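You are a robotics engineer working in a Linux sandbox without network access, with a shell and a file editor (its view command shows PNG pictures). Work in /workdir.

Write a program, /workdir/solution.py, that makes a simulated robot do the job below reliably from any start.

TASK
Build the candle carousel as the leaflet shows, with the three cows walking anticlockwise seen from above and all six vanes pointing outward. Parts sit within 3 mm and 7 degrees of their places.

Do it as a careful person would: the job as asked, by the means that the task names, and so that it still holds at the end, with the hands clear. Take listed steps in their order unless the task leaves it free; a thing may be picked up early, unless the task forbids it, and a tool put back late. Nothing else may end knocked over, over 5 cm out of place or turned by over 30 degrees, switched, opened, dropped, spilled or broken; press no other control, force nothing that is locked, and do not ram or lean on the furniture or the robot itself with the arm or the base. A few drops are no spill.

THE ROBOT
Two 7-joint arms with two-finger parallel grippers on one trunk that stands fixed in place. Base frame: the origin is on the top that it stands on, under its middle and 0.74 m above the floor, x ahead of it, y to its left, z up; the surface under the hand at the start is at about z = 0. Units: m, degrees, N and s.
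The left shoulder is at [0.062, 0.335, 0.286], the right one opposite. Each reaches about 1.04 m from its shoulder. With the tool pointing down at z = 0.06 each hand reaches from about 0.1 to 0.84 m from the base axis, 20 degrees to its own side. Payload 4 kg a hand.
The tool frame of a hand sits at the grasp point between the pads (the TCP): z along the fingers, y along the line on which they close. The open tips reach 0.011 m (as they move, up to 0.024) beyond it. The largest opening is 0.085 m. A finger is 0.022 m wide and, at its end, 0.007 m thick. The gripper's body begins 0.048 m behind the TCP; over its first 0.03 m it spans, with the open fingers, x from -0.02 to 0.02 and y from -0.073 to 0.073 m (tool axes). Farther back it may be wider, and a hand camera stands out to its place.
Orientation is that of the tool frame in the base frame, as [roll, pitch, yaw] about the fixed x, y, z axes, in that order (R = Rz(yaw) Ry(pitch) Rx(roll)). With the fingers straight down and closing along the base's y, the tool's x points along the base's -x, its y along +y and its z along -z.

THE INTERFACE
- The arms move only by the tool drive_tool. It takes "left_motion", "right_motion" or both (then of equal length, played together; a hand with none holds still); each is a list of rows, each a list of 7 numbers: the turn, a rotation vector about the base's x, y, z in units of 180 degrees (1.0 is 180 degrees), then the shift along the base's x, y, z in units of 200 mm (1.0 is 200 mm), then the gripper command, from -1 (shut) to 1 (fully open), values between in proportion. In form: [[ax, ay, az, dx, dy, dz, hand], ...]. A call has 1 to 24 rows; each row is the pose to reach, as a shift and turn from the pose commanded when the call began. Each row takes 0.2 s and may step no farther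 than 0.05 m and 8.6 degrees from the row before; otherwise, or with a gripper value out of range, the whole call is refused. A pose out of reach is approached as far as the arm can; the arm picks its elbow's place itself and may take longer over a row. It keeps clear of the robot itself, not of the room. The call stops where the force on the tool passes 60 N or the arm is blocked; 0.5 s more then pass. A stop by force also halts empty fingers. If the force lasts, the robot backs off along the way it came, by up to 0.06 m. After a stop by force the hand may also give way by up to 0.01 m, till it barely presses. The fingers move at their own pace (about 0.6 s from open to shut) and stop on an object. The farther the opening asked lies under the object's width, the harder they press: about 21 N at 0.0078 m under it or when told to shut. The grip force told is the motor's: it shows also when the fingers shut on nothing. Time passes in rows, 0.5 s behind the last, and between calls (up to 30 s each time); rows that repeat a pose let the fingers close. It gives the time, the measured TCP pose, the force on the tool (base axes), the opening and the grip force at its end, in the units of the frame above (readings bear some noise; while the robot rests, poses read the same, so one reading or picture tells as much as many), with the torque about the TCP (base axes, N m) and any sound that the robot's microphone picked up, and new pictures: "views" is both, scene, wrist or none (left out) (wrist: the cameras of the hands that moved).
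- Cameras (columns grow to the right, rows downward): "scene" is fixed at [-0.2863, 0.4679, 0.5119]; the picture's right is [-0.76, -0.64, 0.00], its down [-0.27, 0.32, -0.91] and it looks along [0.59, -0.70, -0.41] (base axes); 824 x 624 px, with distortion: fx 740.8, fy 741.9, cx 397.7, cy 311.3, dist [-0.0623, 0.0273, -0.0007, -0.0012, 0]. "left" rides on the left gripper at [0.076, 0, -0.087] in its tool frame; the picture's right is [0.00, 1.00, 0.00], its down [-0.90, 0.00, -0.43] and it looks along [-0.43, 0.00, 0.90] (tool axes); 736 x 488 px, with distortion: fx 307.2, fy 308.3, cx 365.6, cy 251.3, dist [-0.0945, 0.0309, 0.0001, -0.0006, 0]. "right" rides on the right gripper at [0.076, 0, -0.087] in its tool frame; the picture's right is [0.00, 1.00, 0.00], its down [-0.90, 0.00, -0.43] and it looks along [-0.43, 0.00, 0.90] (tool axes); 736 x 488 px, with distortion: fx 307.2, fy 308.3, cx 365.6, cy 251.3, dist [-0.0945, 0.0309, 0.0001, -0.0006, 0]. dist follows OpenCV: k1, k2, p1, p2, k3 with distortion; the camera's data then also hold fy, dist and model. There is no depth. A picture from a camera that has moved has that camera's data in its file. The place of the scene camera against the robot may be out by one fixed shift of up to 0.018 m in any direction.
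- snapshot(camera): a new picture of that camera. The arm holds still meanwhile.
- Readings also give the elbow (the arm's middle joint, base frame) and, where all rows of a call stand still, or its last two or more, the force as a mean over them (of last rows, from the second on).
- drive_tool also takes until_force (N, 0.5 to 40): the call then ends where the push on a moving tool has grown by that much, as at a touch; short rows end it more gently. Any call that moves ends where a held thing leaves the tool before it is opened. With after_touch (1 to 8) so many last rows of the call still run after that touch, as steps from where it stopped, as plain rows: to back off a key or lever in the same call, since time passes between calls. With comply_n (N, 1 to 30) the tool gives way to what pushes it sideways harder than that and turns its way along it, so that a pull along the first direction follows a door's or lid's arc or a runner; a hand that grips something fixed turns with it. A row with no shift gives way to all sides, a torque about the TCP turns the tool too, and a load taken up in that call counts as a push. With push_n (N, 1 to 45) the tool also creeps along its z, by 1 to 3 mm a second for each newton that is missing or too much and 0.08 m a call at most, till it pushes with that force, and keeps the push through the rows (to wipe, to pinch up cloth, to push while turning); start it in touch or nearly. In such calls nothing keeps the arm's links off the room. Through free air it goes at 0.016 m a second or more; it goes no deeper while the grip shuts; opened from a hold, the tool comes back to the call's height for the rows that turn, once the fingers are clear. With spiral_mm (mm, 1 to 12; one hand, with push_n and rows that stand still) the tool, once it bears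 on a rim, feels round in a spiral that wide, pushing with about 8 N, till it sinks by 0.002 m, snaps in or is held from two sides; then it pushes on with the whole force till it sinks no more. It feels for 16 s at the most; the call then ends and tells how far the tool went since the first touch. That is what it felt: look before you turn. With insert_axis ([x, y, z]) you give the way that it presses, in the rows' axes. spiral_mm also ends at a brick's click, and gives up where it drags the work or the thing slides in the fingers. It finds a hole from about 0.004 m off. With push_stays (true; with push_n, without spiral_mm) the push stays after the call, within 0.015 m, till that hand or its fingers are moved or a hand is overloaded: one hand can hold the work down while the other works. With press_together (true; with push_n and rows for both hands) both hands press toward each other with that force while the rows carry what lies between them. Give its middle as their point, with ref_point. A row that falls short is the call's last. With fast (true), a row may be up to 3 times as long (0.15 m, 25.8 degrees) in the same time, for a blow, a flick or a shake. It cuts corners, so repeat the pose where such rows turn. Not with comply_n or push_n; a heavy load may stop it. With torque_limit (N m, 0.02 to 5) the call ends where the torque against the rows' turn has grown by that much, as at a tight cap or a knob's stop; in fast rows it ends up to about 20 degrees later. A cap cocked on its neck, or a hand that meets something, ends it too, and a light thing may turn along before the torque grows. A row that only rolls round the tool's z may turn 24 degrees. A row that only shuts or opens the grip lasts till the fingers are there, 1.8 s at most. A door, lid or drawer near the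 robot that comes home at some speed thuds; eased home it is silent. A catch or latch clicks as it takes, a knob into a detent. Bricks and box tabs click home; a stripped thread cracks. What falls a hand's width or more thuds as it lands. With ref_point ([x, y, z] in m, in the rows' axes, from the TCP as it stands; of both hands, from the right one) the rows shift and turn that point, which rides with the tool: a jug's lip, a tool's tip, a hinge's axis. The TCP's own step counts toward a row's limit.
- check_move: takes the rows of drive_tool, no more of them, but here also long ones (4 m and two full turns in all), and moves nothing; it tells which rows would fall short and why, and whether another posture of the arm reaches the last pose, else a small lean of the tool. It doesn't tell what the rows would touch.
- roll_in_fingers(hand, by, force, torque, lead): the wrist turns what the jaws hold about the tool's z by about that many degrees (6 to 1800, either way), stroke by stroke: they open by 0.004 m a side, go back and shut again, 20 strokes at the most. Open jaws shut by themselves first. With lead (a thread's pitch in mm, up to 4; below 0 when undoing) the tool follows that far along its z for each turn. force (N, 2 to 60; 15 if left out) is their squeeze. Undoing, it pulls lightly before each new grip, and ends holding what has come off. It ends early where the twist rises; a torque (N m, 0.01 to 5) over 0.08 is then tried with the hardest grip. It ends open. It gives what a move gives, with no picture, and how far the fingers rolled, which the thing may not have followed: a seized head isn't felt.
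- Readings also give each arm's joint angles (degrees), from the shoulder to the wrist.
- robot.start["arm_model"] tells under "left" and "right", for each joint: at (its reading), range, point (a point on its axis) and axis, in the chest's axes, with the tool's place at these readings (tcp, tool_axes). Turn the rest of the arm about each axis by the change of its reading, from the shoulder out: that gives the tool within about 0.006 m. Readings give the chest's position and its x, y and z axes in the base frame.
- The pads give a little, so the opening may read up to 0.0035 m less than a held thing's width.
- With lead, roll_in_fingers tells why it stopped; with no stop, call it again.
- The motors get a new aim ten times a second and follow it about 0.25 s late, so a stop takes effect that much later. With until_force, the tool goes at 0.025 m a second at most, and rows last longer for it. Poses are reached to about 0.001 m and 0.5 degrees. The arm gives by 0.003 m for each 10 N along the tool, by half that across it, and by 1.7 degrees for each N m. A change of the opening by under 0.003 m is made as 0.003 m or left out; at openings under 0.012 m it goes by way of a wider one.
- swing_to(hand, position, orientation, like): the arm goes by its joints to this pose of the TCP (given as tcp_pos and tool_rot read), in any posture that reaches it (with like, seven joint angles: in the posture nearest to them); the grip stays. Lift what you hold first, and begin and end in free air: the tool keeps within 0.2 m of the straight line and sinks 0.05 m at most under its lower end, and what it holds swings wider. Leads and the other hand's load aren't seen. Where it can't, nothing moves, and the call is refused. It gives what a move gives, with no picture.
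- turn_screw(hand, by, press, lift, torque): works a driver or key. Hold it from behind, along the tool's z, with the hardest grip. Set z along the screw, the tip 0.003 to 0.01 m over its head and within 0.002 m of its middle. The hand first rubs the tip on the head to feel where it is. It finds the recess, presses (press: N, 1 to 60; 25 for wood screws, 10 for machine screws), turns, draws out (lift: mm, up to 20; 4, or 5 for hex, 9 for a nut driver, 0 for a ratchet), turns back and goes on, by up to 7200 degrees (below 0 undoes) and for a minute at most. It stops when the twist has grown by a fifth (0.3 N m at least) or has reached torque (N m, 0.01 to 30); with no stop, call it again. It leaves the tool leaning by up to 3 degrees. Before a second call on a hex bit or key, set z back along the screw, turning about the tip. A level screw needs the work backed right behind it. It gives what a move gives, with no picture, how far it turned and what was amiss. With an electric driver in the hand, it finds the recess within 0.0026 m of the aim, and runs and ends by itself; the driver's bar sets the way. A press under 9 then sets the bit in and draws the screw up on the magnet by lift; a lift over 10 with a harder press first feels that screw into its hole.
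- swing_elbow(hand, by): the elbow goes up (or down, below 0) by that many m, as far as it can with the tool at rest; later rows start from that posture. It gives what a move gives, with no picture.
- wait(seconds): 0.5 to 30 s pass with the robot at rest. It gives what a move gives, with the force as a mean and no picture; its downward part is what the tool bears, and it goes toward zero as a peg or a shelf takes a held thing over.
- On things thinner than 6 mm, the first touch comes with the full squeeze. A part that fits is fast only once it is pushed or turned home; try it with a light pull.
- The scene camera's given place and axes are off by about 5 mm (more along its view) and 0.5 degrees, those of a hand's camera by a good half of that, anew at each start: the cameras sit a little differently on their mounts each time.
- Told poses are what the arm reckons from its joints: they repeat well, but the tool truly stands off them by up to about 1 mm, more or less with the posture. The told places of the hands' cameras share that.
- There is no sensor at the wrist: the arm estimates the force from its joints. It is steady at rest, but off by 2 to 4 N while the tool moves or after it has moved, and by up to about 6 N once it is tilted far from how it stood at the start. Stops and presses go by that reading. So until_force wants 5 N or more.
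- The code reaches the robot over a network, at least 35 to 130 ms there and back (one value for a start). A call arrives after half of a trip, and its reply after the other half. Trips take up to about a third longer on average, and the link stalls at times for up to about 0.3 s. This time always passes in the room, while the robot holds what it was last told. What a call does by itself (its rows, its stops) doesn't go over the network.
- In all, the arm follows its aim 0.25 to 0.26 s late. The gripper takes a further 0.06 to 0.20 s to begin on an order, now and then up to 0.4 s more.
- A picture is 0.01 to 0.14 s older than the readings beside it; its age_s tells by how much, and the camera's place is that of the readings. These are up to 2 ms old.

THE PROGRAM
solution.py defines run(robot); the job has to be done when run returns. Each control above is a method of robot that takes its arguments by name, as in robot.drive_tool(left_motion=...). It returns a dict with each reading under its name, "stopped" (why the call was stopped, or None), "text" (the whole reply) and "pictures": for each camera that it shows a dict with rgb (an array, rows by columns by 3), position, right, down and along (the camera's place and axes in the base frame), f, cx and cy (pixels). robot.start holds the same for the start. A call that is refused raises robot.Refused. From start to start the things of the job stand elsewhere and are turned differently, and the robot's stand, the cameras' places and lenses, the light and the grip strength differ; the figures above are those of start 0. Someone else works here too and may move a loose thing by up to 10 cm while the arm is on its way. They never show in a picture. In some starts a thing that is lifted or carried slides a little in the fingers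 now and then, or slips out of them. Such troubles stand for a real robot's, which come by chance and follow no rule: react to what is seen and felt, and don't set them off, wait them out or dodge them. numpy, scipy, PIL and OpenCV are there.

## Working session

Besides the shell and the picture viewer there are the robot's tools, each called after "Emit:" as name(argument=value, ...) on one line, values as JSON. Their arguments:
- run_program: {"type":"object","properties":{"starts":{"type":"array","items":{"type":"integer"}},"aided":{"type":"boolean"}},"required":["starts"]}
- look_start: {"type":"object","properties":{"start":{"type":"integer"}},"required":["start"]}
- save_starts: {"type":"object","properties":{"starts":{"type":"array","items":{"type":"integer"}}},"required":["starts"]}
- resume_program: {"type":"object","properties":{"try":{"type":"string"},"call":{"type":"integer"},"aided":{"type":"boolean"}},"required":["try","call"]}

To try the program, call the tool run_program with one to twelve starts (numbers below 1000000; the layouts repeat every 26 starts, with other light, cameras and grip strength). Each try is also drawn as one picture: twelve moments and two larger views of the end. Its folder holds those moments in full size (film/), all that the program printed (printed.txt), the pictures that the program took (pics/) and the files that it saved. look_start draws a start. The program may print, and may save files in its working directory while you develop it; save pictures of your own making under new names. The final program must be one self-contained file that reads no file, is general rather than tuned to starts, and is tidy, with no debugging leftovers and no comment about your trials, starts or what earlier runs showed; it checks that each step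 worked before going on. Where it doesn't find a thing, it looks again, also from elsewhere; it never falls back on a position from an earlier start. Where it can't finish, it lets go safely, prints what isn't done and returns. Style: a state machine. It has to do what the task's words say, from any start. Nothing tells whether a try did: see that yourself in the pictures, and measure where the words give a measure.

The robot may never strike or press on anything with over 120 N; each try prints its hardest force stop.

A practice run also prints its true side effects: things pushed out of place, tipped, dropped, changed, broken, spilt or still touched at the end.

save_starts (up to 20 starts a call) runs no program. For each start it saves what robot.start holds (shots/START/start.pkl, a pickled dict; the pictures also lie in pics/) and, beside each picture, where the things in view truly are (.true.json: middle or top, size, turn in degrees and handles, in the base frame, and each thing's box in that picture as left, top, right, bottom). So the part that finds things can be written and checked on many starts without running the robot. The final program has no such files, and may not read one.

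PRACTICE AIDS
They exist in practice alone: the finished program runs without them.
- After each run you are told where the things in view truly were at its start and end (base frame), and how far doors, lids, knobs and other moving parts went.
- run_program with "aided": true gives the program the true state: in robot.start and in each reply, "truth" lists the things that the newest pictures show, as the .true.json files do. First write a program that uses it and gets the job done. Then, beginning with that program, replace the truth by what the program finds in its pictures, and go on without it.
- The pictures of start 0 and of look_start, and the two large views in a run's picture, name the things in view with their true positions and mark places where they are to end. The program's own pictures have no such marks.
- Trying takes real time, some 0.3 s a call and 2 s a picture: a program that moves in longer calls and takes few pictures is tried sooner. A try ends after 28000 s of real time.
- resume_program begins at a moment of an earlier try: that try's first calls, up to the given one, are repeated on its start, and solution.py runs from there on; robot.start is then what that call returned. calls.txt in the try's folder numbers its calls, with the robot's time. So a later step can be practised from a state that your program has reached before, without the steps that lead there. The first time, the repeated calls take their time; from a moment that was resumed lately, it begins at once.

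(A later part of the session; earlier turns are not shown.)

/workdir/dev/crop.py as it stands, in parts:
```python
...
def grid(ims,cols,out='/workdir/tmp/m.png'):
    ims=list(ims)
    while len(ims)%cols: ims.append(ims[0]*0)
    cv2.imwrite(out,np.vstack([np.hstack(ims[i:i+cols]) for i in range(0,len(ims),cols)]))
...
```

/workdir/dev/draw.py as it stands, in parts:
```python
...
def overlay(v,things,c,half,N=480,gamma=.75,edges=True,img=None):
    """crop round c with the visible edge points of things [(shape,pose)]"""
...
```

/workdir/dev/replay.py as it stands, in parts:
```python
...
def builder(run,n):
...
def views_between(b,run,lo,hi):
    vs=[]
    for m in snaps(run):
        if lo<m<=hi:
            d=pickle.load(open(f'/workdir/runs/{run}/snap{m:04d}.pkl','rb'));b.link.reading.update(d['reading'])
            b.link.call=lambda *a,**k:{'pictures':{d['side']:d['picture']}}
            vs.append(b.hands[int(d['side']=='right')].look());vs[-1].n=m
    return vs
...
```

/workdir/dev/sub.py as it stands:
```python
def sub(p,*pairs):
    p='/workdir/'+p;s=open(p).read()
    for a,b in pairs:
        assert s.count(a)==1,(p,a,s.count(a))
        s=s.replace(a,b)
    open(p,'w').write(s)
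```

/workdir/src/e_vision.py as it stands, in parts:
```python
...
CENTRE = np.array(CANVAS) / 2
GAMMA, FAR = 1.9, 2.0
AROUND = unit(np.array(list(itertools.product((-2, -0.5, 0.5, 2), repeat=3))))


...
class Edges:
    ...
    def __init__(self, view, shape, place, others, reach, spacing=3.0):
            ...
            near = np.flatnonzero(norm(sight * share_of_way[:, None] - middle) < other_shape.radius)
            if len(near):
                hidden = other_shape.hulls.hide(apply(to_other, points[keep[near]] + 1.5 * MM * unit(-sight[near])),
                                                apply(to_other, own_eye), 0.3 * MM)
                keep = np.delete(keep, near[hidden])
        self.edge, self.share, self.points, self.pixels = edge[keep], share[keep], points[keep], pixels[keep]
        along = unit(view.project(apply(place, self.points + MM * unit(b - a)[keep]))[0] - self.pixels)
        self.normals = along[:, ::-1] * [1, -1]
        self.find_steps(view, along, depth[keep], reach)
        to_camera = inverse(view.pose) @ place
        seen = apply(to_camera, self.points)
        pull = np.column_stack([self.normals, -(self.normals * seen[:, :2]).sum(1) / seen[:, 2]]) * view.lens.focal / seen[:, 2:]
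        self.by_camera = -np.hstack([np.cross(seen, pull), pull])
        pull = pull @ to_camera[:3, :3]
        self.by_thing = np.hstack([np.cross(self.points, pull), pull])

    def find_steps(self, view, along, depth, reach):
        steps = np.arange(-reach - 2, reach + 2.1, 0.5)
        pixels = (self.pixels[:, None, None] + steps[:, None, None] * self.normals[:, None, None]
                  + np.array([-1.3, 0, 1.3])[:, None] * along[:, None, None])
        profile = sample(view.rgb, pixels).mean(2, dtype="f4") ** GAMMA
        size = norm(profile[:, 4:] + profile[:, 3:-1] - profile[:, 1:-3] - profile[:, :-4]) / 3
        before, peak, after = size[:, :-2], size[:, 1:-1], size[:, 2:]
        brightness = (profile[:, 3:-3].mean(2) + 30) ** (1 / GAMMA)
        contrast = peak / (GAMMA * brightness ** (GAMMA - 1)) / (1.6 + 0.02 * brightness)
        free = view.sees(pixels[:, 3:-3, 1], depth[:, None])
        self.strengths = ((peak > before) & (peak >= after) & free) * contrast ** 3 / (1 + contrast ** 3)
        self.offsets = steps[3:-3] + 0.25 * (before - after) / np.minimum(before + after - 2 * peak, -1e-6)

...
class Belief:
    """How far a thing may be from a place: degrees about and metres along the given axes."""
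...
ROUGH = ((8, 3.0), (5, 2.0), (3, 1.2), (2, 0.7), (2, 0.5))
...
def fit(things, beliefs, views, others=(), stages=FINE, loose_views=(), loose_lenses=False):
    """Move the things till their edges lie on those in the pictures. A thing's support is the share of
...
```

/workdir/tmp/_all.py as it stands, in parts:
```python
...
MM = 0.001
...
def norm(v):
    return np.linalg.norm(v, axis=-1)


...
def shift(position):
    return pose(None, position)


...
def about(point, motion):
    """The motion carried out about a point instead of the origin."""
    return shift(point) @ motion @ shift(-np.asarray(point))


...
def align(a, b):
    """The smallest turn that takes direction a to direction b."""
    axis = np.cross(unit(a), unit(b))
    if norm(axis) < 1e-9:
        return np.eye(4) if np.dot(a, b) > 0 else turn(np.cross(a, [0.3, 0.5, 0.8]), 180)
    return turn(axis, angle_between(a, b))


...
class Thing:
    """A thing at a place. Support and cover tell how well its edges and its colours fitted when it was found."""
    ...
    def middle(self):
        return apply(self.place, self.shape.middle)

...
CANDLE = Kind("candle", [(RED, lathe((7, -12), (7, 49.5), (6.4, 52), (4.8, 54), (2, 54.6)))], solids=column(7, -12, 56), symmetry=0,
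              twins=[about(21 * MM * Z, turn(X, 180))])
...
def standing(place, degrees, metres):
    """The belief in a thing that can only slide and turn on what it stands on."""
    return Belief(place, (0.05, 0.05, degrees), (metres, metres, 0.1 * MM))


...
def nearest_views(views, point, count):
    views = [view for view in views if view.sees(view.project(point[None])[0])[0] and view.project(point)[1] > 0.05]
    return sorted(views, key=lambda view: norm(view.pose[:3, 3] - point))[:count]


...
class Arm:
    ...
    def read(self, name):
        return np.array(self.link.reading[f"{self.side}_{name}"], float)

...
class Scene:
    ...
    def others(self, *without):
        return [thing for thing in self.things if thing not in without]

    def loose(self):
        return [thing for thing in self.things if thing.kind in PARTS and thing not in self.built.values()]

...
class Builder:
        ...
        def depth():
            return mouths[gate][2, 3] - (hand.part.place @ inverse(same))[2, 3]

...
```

View /workdir/tmp/m.png

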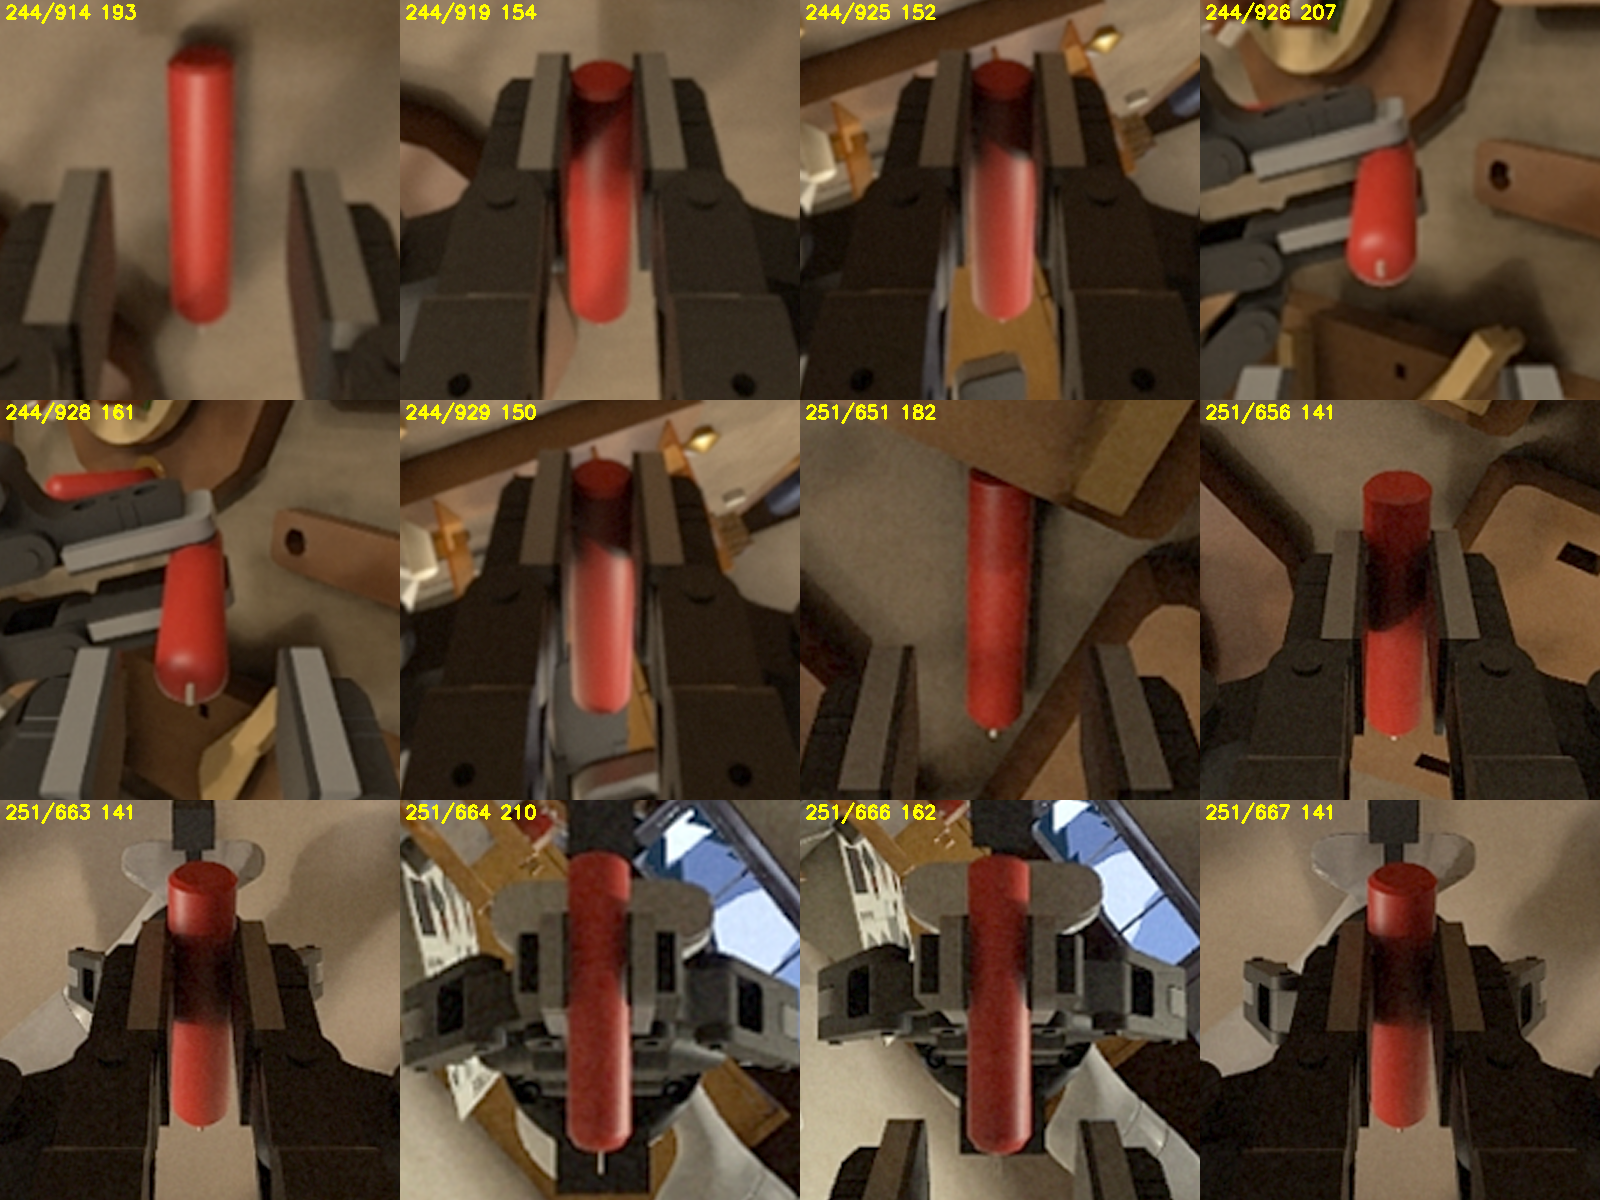

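```bash
cd /workdir && export OPENBLAS_NUM_THREADS=1 && sed -n '/^class View/,/^class Edges/p' src/e_vision.py; cat > tmp/a.py <<'EOF'
exec(open('/workdir/dev/replay.py').read())
import re
D=[]
for s,lo,hi in ((235,644,695),(235,750,807),(244,799,852),(246,627,680),(246,758,816),(246,960,1014),(246,1124,1179),(246,1216,1271),(251,543,596),(239,607,663),(254,545,601)):
    run=f'027_start{s}';b=builder(run,hi);vs=views_between(b,run,lo,hi);sc=b.scene
    for c in sc.loose():
        if c.kind is CANDLE and c.place[2,2]<.95:
            near=nearest_views(vs,c.middle,8);oth=sc.others(c);out=f'{s}/{hi} {c.middle*1e3} up{c.place[2,2]:.2f} '
            for tw in (np.eye(4),*CANDLE.twins):
                t=Thing(CANDLE,c.place@tw);fit([t],[Belief(t.place,10,4*MM,shift(t.middle))],near,oth,ROUGH);out+=f'| free z{t.middle[2]*1e3:.1f} up{t.place[2,2]:.2f} s{t.support:.2f} '
                lie=about(t.middle,align(t.place[:3,2],t.place[:3,2]*[1,1,0]))@t.place;t.place=lie;t.place=shift((.007-t.middle[2])*Z)@lie
                fit([t],[standing(t.place,10,4*MM)],near,oth,ROUGH);out+=f'level s{t.support:.2f} '
            print(out)
            if s==244: grid([overlay(v,[(t.shape,t.place)],t.middle,.045,400) for v in near],4)
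EOF
timeout 560 python3 tmp/a.py
```

```text
class View:
    """A straightened picture with the place it was taken from and the robot parts that block it."""

    def __init__(self, lens, picture, blocking):
        self.lens = lens
        self.rgb = cv2.remap(np.ascontiguousarray(picture["rgb"]), *lens.maps, cv2.INTER_CUBIC, borderMode=cv2.BORDER_REPLICATE)
        self.told = frame(picture["along"], np.array(picture["right"], float), picture["position"])
        self.offset, self.tone_index = np.eye(4), None
        self.range = lens.covered * np.float32(2 * FAR)
        for solid in zip(blocking.poses, blocking.halves, blocking.radii):
            self.block_out(*solid)

    def block_out(self, place, half, radius):
        """Note how far each pixel sees before it meets a rounded box."""
        outline = np.zeros(self.range.shape, np.uint8)
        self.paint(outline, apply(place, np.sign(AROUND) * half + 1.06 * radius * AROUND), 1)
        rows, columns = np.nonzero(outline)
        camera = inverse(place) @ self.pose
        rays = camera[:3, :2] @ (np.array([columns, rows]) - CENTRE[:, None]) / self.lens.focal + camera[:3, 2:3]
        met = ((-np.sign(rays) * (half + radius)[:, None] - camera[:3, 3:]) / rays).max(0)
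        self.range[rows, columns] = np.minimum(self.range[rows, columns], met)

    @property
    def pose(self):
        return self.told @ self.lens.offset @ self.offset

    def project(self, points):
        """Pixels and depths of points in the base frame."""
        seen = apply(inverse(self.pose), points)
        depth = np.maximum(seen[..., 2:], 1e-3)
        return seen[..., :2] * (self.lens.focal / depth) + CENTRE, seen[..., 2]

    def paint(self, image, points, value):
        """Fill the outline of a convex body."""
        pixels, depth = self.project(points)
        if (depth > 0.01).any():
            outline = cv2.convexHull(np.rint(8 * np.clip(pixels[depth > 0.01], -3000, 3000)).astype(np.int32))
            cv2.fillConvexPoly(image, outline, value, shift=3)

    def faces(self, thing):
        """Whether some of a thing may be in the picture."""
        pixel, depth = self.project(apply(thing.place, thing.shape.middle))
        return depth > 0.04 and (np.abs(pixel - CENTRE) < CENTRE + thing.shape.radius * self.lens.focal / depth).all()

    def sees(self, pixels, depth=FAR):
        return sample(self.range, pixels, cv2.INTER_NEAREST) > depth


def sample(image, pixels, how=cv2.INTER_LINEAR):
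    """The picture's values at pixels of any array shape; zero outside it."""
    count = pixels[..., 0].size
    rows = np.zeros((-(-count // 256) or 1, 256, 2), "f4")
    rows.reshape(-1, 2)[:count] = pixels.reshape(-1, 2)
    return cv2.remap(image, rows, None, how).reshape(-1, *image.shape[2:])[:count].reshape(pixels.shape[:-1] + image.shape[2:])


class Edges:
235/695 [ 359.07 -172.81    3.75] up0.04 | free z3.1 up0.10 s0.48 level s0.38 | free z1.0 up-0.16 s0.44 level s0.41 
235/807 [ 358.67 -172.4     4.66] up0.06 | free z0.9 up0.19 s0.46 level s0.36 | free z1.5 up-0.26 s0.46 level s0.36 
244/852 [ 305.29 -239.53    3.94] up-0.10 | free z1.2 up-0.14 s0.40 level s0.37 | free z-0.9 up0.24 s0.40 level s0.38 
246/680 [168.4   66.14   2.09] up-0.05 | free z1.8 up-0.05 s0.52 level s0.47 | free z1.5 up0.04 s0.50 level s0.43 
246/816 [178.95  91.41   0.7 ] up0.04 | free z0.5 up-0.00 s0.56 level s0.48 | free z1.1 up-0.04 s0.57 level s0.49 
246/1014 [204.89  87.28   2.28] up-0.03 | free z2.5 up-0.05 s0.62 level s0.47 | free z0.4 up0.12 s0.51 level s0.41 
246/1179 [235.2   43.83   2.63] up-0.05 | free z2.7 up-0.01 s0.51 level s0.46 | free z2.5 up-0.05 s0.53 level s0.48 
246/1271 [241.11  52.53   1.84] up-0.05 | free z1.9 up-0.01 s0.53 level s0.45 | free z1.4 up-0.03 s0.52 level s0.46 
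251/596 [ 365.28 -173.62    8.19] up-0.05 | free z14.4 up0.05 s0.55 level s0.52 | free z11.9 up-0.13 s0.57 level s0.53 
254/601 [345.14 -90.27  42.81] up0.80 | free z43.0 up0.79 s0.73 level s0.33 | free z41.1 up-0.78 s0.69 level s0.25 
```

View /workdir/tmp/m.png

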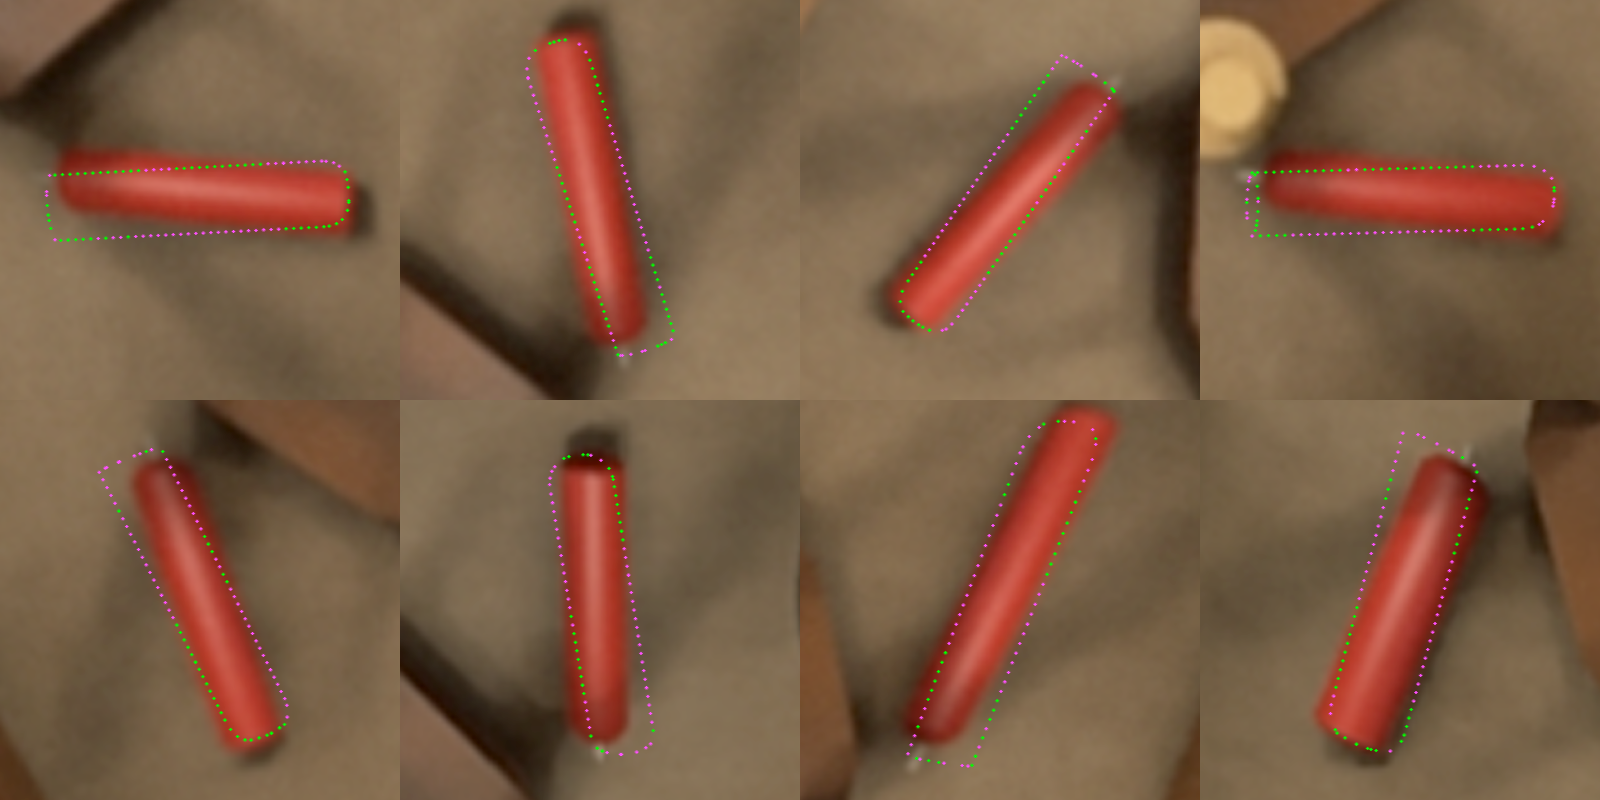

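```bash
cd /workdir && export OPENBLAS_NUM_THREADS=1 && sed -n '/^class Shape/,/def outline/p' src/c_shapes.py | head -30; grep -n "Shape(\|Edges(" src/*.py | cut -c1-170; cat > tmp/edit.py <<'EOF'
exec(open('/workdir/dev/sub.py').read())
sub('src/e_vision.py',
("self.find_steps(view, along, depth[keep], reach)","self.find_steps(view, along, depth[keep], reach, REDNESS if shape.glossy else np.eye(3, dtype=\"f4\"))"),
("def find_steps(self, view, along, depth, reach):","def find_steps(self, view, along, depth, reach, channels):"),
("size = norm(profile[:, 4:] + profile[:, 3:-1] - profile[:, 1:-3] - profile[:, :-4]) / 3","size = norm((profile[:, 4:] + profile[:, 3:-1] - profile[:, 1:-3] - profile[:, :-4]) @ channels) / 3"),
("GAMMA, FAR = 1.9, 2.0\n","GAMMA, FAR = 1.9, 2.0\nREDNESS = np.array([[1], [-1.35], [0]], \"f4\")  # blind to highlights and to shadows on the work top\n"))
EOF
python3 tmp/edit.py
```

```text
class Shape:
    """A thing made of convex coloured pieces, with the outlines of holes and spots on its faces."""

    def __init__(self, pieces, marks=()):
        self.colours, self.pieces = (list(column) for column in zip(*pieces))
        self.marks, self.points = marks, np.vstack(self.pieces + list(marks))
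        self.middle = (self.points.min(0) + self.points.max(0)) / 2
        self.radius = norm(self.points - self.middle).max()
        edges, sides, planes, triangles, first = [], [], [], [], 0
        for colour, points in pieces:
            hull = ConvexHull(points)
            normals = hull.equations[:, :3]
            for face, corners in enumerate(hull.simplices):
                triangles.append((points[corners], normals[face], colour))
                for k, other in enumerate(hull.neighbors[face]):
                    if other > face and normals[face] @ normals[other] < 1 - 1e-7:
                        edges.append(first + np.delete(corners, k))
                        sides.append(normals[[face, other]])
            planes.append(hull.equations[np.unique(hull.equations.round(6) + 0.0, axis=0, return_index=True)[1]])
            first += len(points)
        self.sharp = [a @ b < 0.75 for a, b in sides] + [True] * sum(map(len, marks))
        for points in marks:
            normal = unit(np.cross(points[1] - points[0], points[2] - points[1]))
            edges += [(first + k, first + (k + 1) % len(points)) for k in range(len(points))]
            sides += [(normal, normal)] * len(points)
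            first += len(points)
        self.hulls = Hulls(np.vstack(planes), [len(p) for p in planes])
        edges, sides, step = np.array(edges), np.array(sides), 0.2 * MM
        middles = self.points[edges].mean(1)
        seam = np.zeros(len(edges), bool)
src/d_parts.py:10:        self.name, self.shape, self.symmetry, self.twins = name, Shape(pieces, marks), symmetry, twins
src/e_vision.py:182:                edges = Edges(view, thing.shape, thing.place, [(t.shape, t.place) for t in (*things, *others) if t is not thing], reach)
```

```bash
cd /workdir && wc -l src/*.py && cat src/c_shapes.py && cat src/d_parts.py
```

```text
   120 src/a_geometry.py
   135 src/b_solids.py
   144 src/c_shapes.py
    99 src/d_parts.py
   203 src/e_vision.py
   200 src/f_colour.py
   196 src/f_find.py
    91 src/g_kinematics.py
   243 src/h_arm.py
   209 src/i_scene.py
   147 src/j_grasps.py
   132 src/k_hand.py
   333 src/l_plan.py
   387 src/m_build.py
  2639 total


# ------------------------------------------------------------------ shapes as the cameras see them

TOP, LIGHT, DARK, BROWN, RED, HIDE, GREEN, WHITE = range(8)


def polygon(apothem, sides, centre=(0, 0), phase=0.0):
    """The corners of a regular polygon with a flat toward the phase angle."""
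    a = np.radians(phase) + (np.arange(sides) + 0.5) * 2 * np.pi / sides
    return np.array(centre) + np.stack([np.cos(a), np.sin(a)], 1) * apothem / math.cos(math.pi / sides)


def circle(radius, sides=24, centre=(0, 0)):
    return polygon(radius * (1 - (math.pi / sides) ** 2 / 6), sides, centre)


def oblong(half_x, half_y, corner=0.0):
    signs = np.array([(1, 1), (-1, 1), (-1, -1), (1, -1)])
    if not corner:
        return signs * [half_x, half_y]
    a = np.radians(90 * np.arange(4)[:, None] + np.linspace(0, 90, 5))
    return (signs[:, None] * [half_x - corner, half_y - corner] + corner * np.stack([np.cos(a), np.sin(a)], 2)).reshape(-1, 2)


def flat(outline, z):
    """An outline in millimetres as points in metres at a height."""
    return MM * np.column_stack([outline, np.full(len(outline), z)])


def prism(outline, low, high):
    return np.vstack([flat(outline, low), flat(outline, high)])


def cuboid(x0, x1, y0, y1, z0, z1):
    return MM * np.array(list(itertools.product((x0, x1), (y0, y1), (z0, z1))), float)


def lathe(*profile):
    return np.vstack([flat(circle(radius), z) for radius, z in profile])


def sideways(profile, half):
    """A profile drawn in the x-z plane, given a thickness along y."""
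    return prism(np.array(profile, float), -half, half)[:, [0, 2, 1]]


class Hulls:
    """Convex bodies given by their face planes, to find what they hide."""

    def __init__(self, planes, counts):
        self.planes, self.counts = planes, np.asarray(counts, int)
        self.starts = np.cumsum(self.counts) - self.counts

    @classmethod
    def around(cls, solids):
        normals = np.concatenate([solids.poses[:, :3, :3], -solids.poses[:, :3, :3]], 2).transpose(0, 2, 1)
        reach = np.tile(solids.halves + solids.radii[:, None], 2) + np.einsum("nkj,nj->nk", normals, solids.poses[:, :3, 3])
        return cls(np.concatenate([normals, -reach[..., None]], 2).reshape(-1, 4), [6] * len(solids))

    def hold(self, points):
        return (np.maximum.reduceat(self.planes[:, :3] @ points.T + self.planes[:, 3:], self.starts) < 0).any(0)

    def hide(self, points, eyes, margin):
        """Which points have a body, grown by the margin, between them and the eye."""
        if not len(self.counts) or not len(points):
            return np.zeros(len(points), bool)
        normals, offsets = self.planes[:, :3].astype("f4"), (self.planes[:, 3:] - margin).astype("f4")
        here = normals @ points.T.astype("f4") + offsets
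        drop = here - (normals @ np.atleast_2d(eyes).T.astype("f4") + offsets)
        crossing = here / np.where(np.abs(drop) < 1e-9, np.float32(1e-9), drop)
        enter = np.maximum.reduceat(np.where(drop > -1e-9, crossing, 0), self.starts)
        leave = np.minimum.reduceat(np.where(drop > -1e-9, 1, crossing), self.starts)
        return (np.maximum(enter, 0) < np.minimum(leave, 1)).any(0)


class Shape:
    """A thing made of convex coloured pieces, with the outlines of holes and spots on its faces."""

    def __init__(self, pieces, marks=()):
        self.colours, self.pieces = (list(column) for column in zip(*pieces))
        self.marks, self.points = marks, np.vstack(self.pieces + list(marks))
        self.middle = (self.points.min(0) + self.points.max(0)) / 2
        self.radius = norm(self.points - self.middle).max()
        edges, sides, planes, triangles, first = [], [], [], [], 0
        for colour, points in pieces:
            hull = ConvexHull(points)
            normals = hull.equations[:, :3]
            for face, corners in enumerate(hull.simplices):
                triangles.append((points[corners], normals[face], colour))
                for k, other in enumerate(hull.neighbors[face]):
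                    if other > face and normals[face] @ normals[other] < 1 - 1e-7:
                        edges.append(first + np.delete(corners, k))
                        sides.append(normals[[face, other]])
            planes.append(hull.equations[np.unique(hull.equations.round(6) + 0.0, axis=0, return_index=True)[1]])
            first += len(points)
        self.sharp = [a @ b < 0.75 for a, b in sides] + [True] * sum(map(len, marks))
        for points in marks:
            normal = unit(np.cross(points[1] - points[0], points[2] - points[1]))
            edges += [(first + k, first + (k + 1) % len(points)) for k in range(len(points))]
            sides += [(normal, normal)] * len(points)
            first += len(points)
        self.hulls = Hulls(np.vstack(planes), [len(p) for p in planes])
        edges, sides, step = np.array(edges), np.array(sides), 0.2 * MM
        middles = self.points[edges].mean(1)
        seam = np.zeros(len(edges), bool)
        for a, b in (sides.transpose(1, 0, 2), sides.transpose(1, 0, 2)[::-1]):
            onward = middles + 2 * step * unit(b - a * (a * b).sum(1, keepdims=True))
            seam |= self.hulls.hold(onward - step * a) & ~self.hulls.hold(onward + step * a) & ((a * b).sum(1) < 0.5)
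        self.edges, self.sides, self.sharp = edges[~seam], sides[~seam], np.array(self.sharp)[~seam]
        self.triangles = [np.array(column) for column in zip(*triangles)]

    def outline(self, eye, spacing):
        """Points on the edges that face the eye, as (edge, share of the way along it)."""
        ends = self.points[self.edges]
        sight = unit(eye - ends.mean(1))
        facing = np.einsum("nkj,nj->nk", self.sides, sight)
        shown = np.flatnonzero((facing.max(1) > 0) & ((facing.min(1) <= 0) | self.sharp & (facing.min(1) > 0.12)))
        run = np.cumsum(norm(np.cross(ends[shown, 1] - ends[shown, 0], sight[shown])))
        steps = np.arange(spacing / 2, run[-1], spacing)
        k = np.searchsorted(run, steps)
        return shown[k], 1 - (run[k] - steps) / np.diff(run, prepend=0)[k]

    def patches(self):
        """The outer surface in evenly spread patches: middles, normals, areas, colours and sides they show to."""
        corners, normals, colours = self.triangles
        areas = norm(np.cross(corners[:, 1] - corners[:, 0], corners[:, 2] - corners[:, 0])) / 2
        random, count = np.random.default_rng(0), 8000
        face = np.searchsorted(np.cumsum(areas), (np.arange(count) + 0.5) * areas.sum() / count)
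        points = np.einsum("nk,nkj->nj", random.dirichlet((1, 1, 1), count), corners[face])
        outer = ~self.hulls.hold(points + 0.1 * MM * normals[face])
        points, normals, colours = points[outer], normals[face][outer], colours[face][outer]
        traits = np.column_stack([points / self.radius, 0.25 * normals, colours])
        middles = traits[np.linspace(0, len(traits) - 1, 150).astype(int)]
        for _ in range(8):
            member = np.unique(cKDTree(middles).query(traits)[1], return_inverse=True)[1]
            sizes = np.bincount(member)
            middles = np.stack([np.bincount(member, trait) for trait in traits.T], 1) / sizes[:, None]
        nearest = cKDTree(traits).query(middles)[1]
        points, normals = points[nearest], normals[nearest]
        eyes = unit(np.array(list(itertools.product(range(-3, 4), repeat=3))) + 1e-3)
        shown = [~self.hulls.hide(points + 0.2 * MM * normals, eye, 0) | (normals @ eye < 0) for eye in eyes]
        return points, normals, sizes * areas.sum() / count, colours[nearest], np.array(shown, "f4")


# ------------------------------------------------------------------ the parts of the kit and the things round it

class Kind:
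    """What a part looks like and what room it takes, in its own frame, which has z up when it is built in.
    Twins are turns after which it looks much the same."""

    def __init__(self, name, pieces, marks=(), solids=None, symmetry=1, twins=()):
        self.name, self.shape, self.symmetry, self.twins = name, Shape(pieces, marks), symmetry, twins
        self.solids = solids or join(block(points.min(0), points.max(0)) for _, points in pieces)


class Thing:
    """A thing at a place. Support and cover tell how well its edges and its colours fitted when it was found."""

    def __init__(self, kind, place):
        self.kind, self.shape, self.place = kind, kind.shape, place
        self.support = self.cover = self.score = 0.0

    @property
    def middle(self):
        return apply(self.place, self.shape.middle)

    def solids(self):
        return self.kind.solids.at(self.place)


def spot(x, z, length, height):
    return sideways(circle(1, 12) * [length, height] + [x, z], 6)


def hole(half, sides, x, y, z, phase=0):
    return flat(polygon(half, sides, (x, y), phase), z)


def column(radius, low, high):
    return disc(radius * MM, low * MM, high * MM, 8)


BASE_TOP, SOCKET_RADIUS = 18, 69
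BASE = Kind("base", [(DARK, prism(polygon(83, 12), 0, BASE_TOP))],
            [hole(3.25, 8, 0, 0, BASE_TOP)]
            + [mark for r in (SOCKET_RADIUS, -SOCKET_RADIUS) for mark in (
                hole(5.15, 8, r, 0, BASE_TOP), hole(7.5, 8, 0, r, BASE_TOP), flat(circle(12.5, 24, (0, r)), BASE_TOP + 0.3))],
            disc(83 * MM, 0, BASE_TOP * MM), 2)

PLATTER_TOP, SPINDLE_TOP, SLOT_RADIUS = 9.5, 142, 31
PLATTER = Kind("platter", [(LIGHT, prism(circle(49.85, 48), 0, PLATTER_TOP)),
                           (LIGHT, lathe((4, PLATTER_TOP), (4, SPINDLE_TOP - 0.7), (3.3, SPINDLE_TOP)))],
               [apply(turn(Z, a), flat(oblong(3.3, 7.3) + [SLOT_RADIUS, 0], PLATTER_TOP)) for a in (0, 120, 240)],
               disc(49.5 * MM, 0, PLATTER_TOP * MM) + column(4, -16, SPINDLE_TOP), 3)

COW = Kind("cow", [(HIDE, sideways([(-18.7, 12.3), (10.4, 12.3), (10.4, 28), (-16.7, 28), (-18.7, 26)], 5.75)),
                   (HIDE, sideways([(10.4, 18), (17.7, 19.5), (19.8, 27.3), (16.5, 30.2), (10.4, 28)], 5.75)),
                   (WHITE, sideways([(19.8, 27.3), (23.4, 22.7), (21.2, 18.3), (17.7, 19.5)], 6)),
                   (HIDE, sideways([(-18.3, 2.8), (-14.8, 2.8), (-13.8, 12.3), (-18.7, 12.3)], 5.75)),
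                   (HIDE, sideways([(5.6, 2.8), (9.2, 2.8), (10.4, 12.3), (4.6, 12.3)], 5.75)),
                   (GREEN, cuboid(-20.8, 14.2, -6.9, 6.9, 0, 2.8)), (GREEN, cuboid(-7, 7, -3, 3, -9, 0)),
                   (WHITE, spot(-9.7, 20.8, 5.2, 3.9)), (WHITE, spot(2.3, 18.5, 3.8, 3.4))],
           twins=[about(-2 * MM * X, turn(Z, 180))])

PILLAR_SHOULDER = 115
PILLAR = Kind("pillar", [(LIGHT, lathe(*profile)) for profile in (
    ((9, 0), (9, 7), (6.5, 10)), ((6.5, 12), (8.45, 16), (6.5, 20)), ((7, 10), (7, 105)), ((6.5, 95), (8.45, 99), (6.5, 103)),
    ((6.5, 104.5), (9, 107), (9, PILLAR_SHOULDER)), ((4.9, PILLAR_SHOULDER), (4.9, 125), (3.9, 126)),
    ((3.9, -11), (4.9, -10), (4.9, 0)))],
    solids=column(4.9, -11, 126) + column(7, 20, 95) + column(9, 0, 20) + column(9, 95, PILLAR_SHOULDER), symmetry=0)

CANDLE = Kind("candle", [(RED, lathe((7, -12), (7, 49.5), (6.4, 52), (4.8, 54), (2, 54.6)))], solids=column(7, -12, 56), symmetry=0,
              twins=[about(21 * MM * Z, turn(X, 180))])

CROSSBAR = Kind("crossbar", [(DARK, prism(oblong(82, 12, 5.3), 0, 12))],
                [mark for half, x in ((4.95, 0), (5.6, SOCKET_RADIUS), (5.6, -SOCKET_RADIUS))
                 for mark in (hole(half, 8, x, 0, 12), hole(half, 8, x, 0, 0)[::-1])], symmetry=2)

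HUB_TOP, VANE_RADIUS = 25, 19
HUB = Kind("hub", [(RED, prism(polygon(27, 6), 0, HUB_TOP))],
           [apply(turn(Z, a), hole(3.2, 4, VANE_RADIUS, 0, HUB_TOP)) for a in range(0, 360, 60)], disc(27 * MM, 0, HUB_TOP * MM, 6), 6,
           [about(HUB_TOP / 2 * MM * Z, turn(X, 180))])

BLADE = shift((0, 0, 10.2 * MM)) @ turn(X, 28)
VANE = Kind("vane", [(LIGHT, cuboid(-4.9, 33.5, -4.8, 4.8, 0, 12.4)), (LIGHT, cuboid(-3, 3, -3, 3, -8.6, 0)),
                     (LIGHT, apply(BLADE, prism(np.array([(22, 8), (63.9, 18), (71.8, 12), (71.8, -12), (63.9, -18), (22, -8)]), -0.95, 0.95)))],
            solids=join([block((-0.0049, -0.0048, 0), (0.0335, 0.0048, 0.0124)), block((-0.003, -0.003, -0.0086), (0.003, 0.003, 0))]
                        + [block((x0 * MM, -w * MM, -MM), (x1 * MM, w * MM, MM)).at(BLADE)
                           for x0, x1, w in ((22, 71.8, 9.5), (32, 71.8, 12), (43, 69, 15), (54, 66, 17.5))]),
            twins=[about(9 * MM * Z, turn(X, 180)), about(7 * MM * Z, turn(X, 180))])

TRAY_TOP = 23.7
RACK = Kind("vane rack", [(BROWN, prism(oblong(32, 178, 6.5), 0, TRAY_TOP))], symmetry=2)
CANDLE_TRAY = Kind("candle tray", [(BROWN, prism(oblong(62.6, 60, 6.5), 0, TRAY_TOP))], symmetry=2)
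PILLAR_TRAY = Kind("pillar tray", [(BROWN, prism(oblong(50, 23, 6.5), 0, TRAY_TOP))], symmetry=2)
STAND = Kind("platter stand", [(BROWN, prism(oblong(35, 35, 6.5), 0, TRAY_TOP))], [hole(3.25, 8, 0, 0, TRAY_TOP)], symmetry=4)
FRAME = Kind("lantern frame", [(BROWN, apply(turn(Z, a), cuboid(24, 56.5, -56.5, 24, 0, 11.8))) for a in range(0, 360, 90)], symmetry=4)
PANE_RACK = Kind("pane rack", [(BROWN, prism(oblong(100, 45, 6.5), 0, 27))], symmetry=2, solids=join([
    block((-0.1, -0.045, 0), (0.1, 0.045, 0.027)), block((-0.085, -0.04, 0), (0.085, 0.05, 0.135)), block((-0.2, 0.05, 0), (0.2, 0.5, 0.2))]))
LEAFLET = Kind("leaflet", [(WHITE, sideways([(0, 0), (160, 277), (160, 0)], 208))],
               solids=block((0, -0.21, -0.01), (0.12, 0.21, 0.325)).at(turn(Y, 30)))
```

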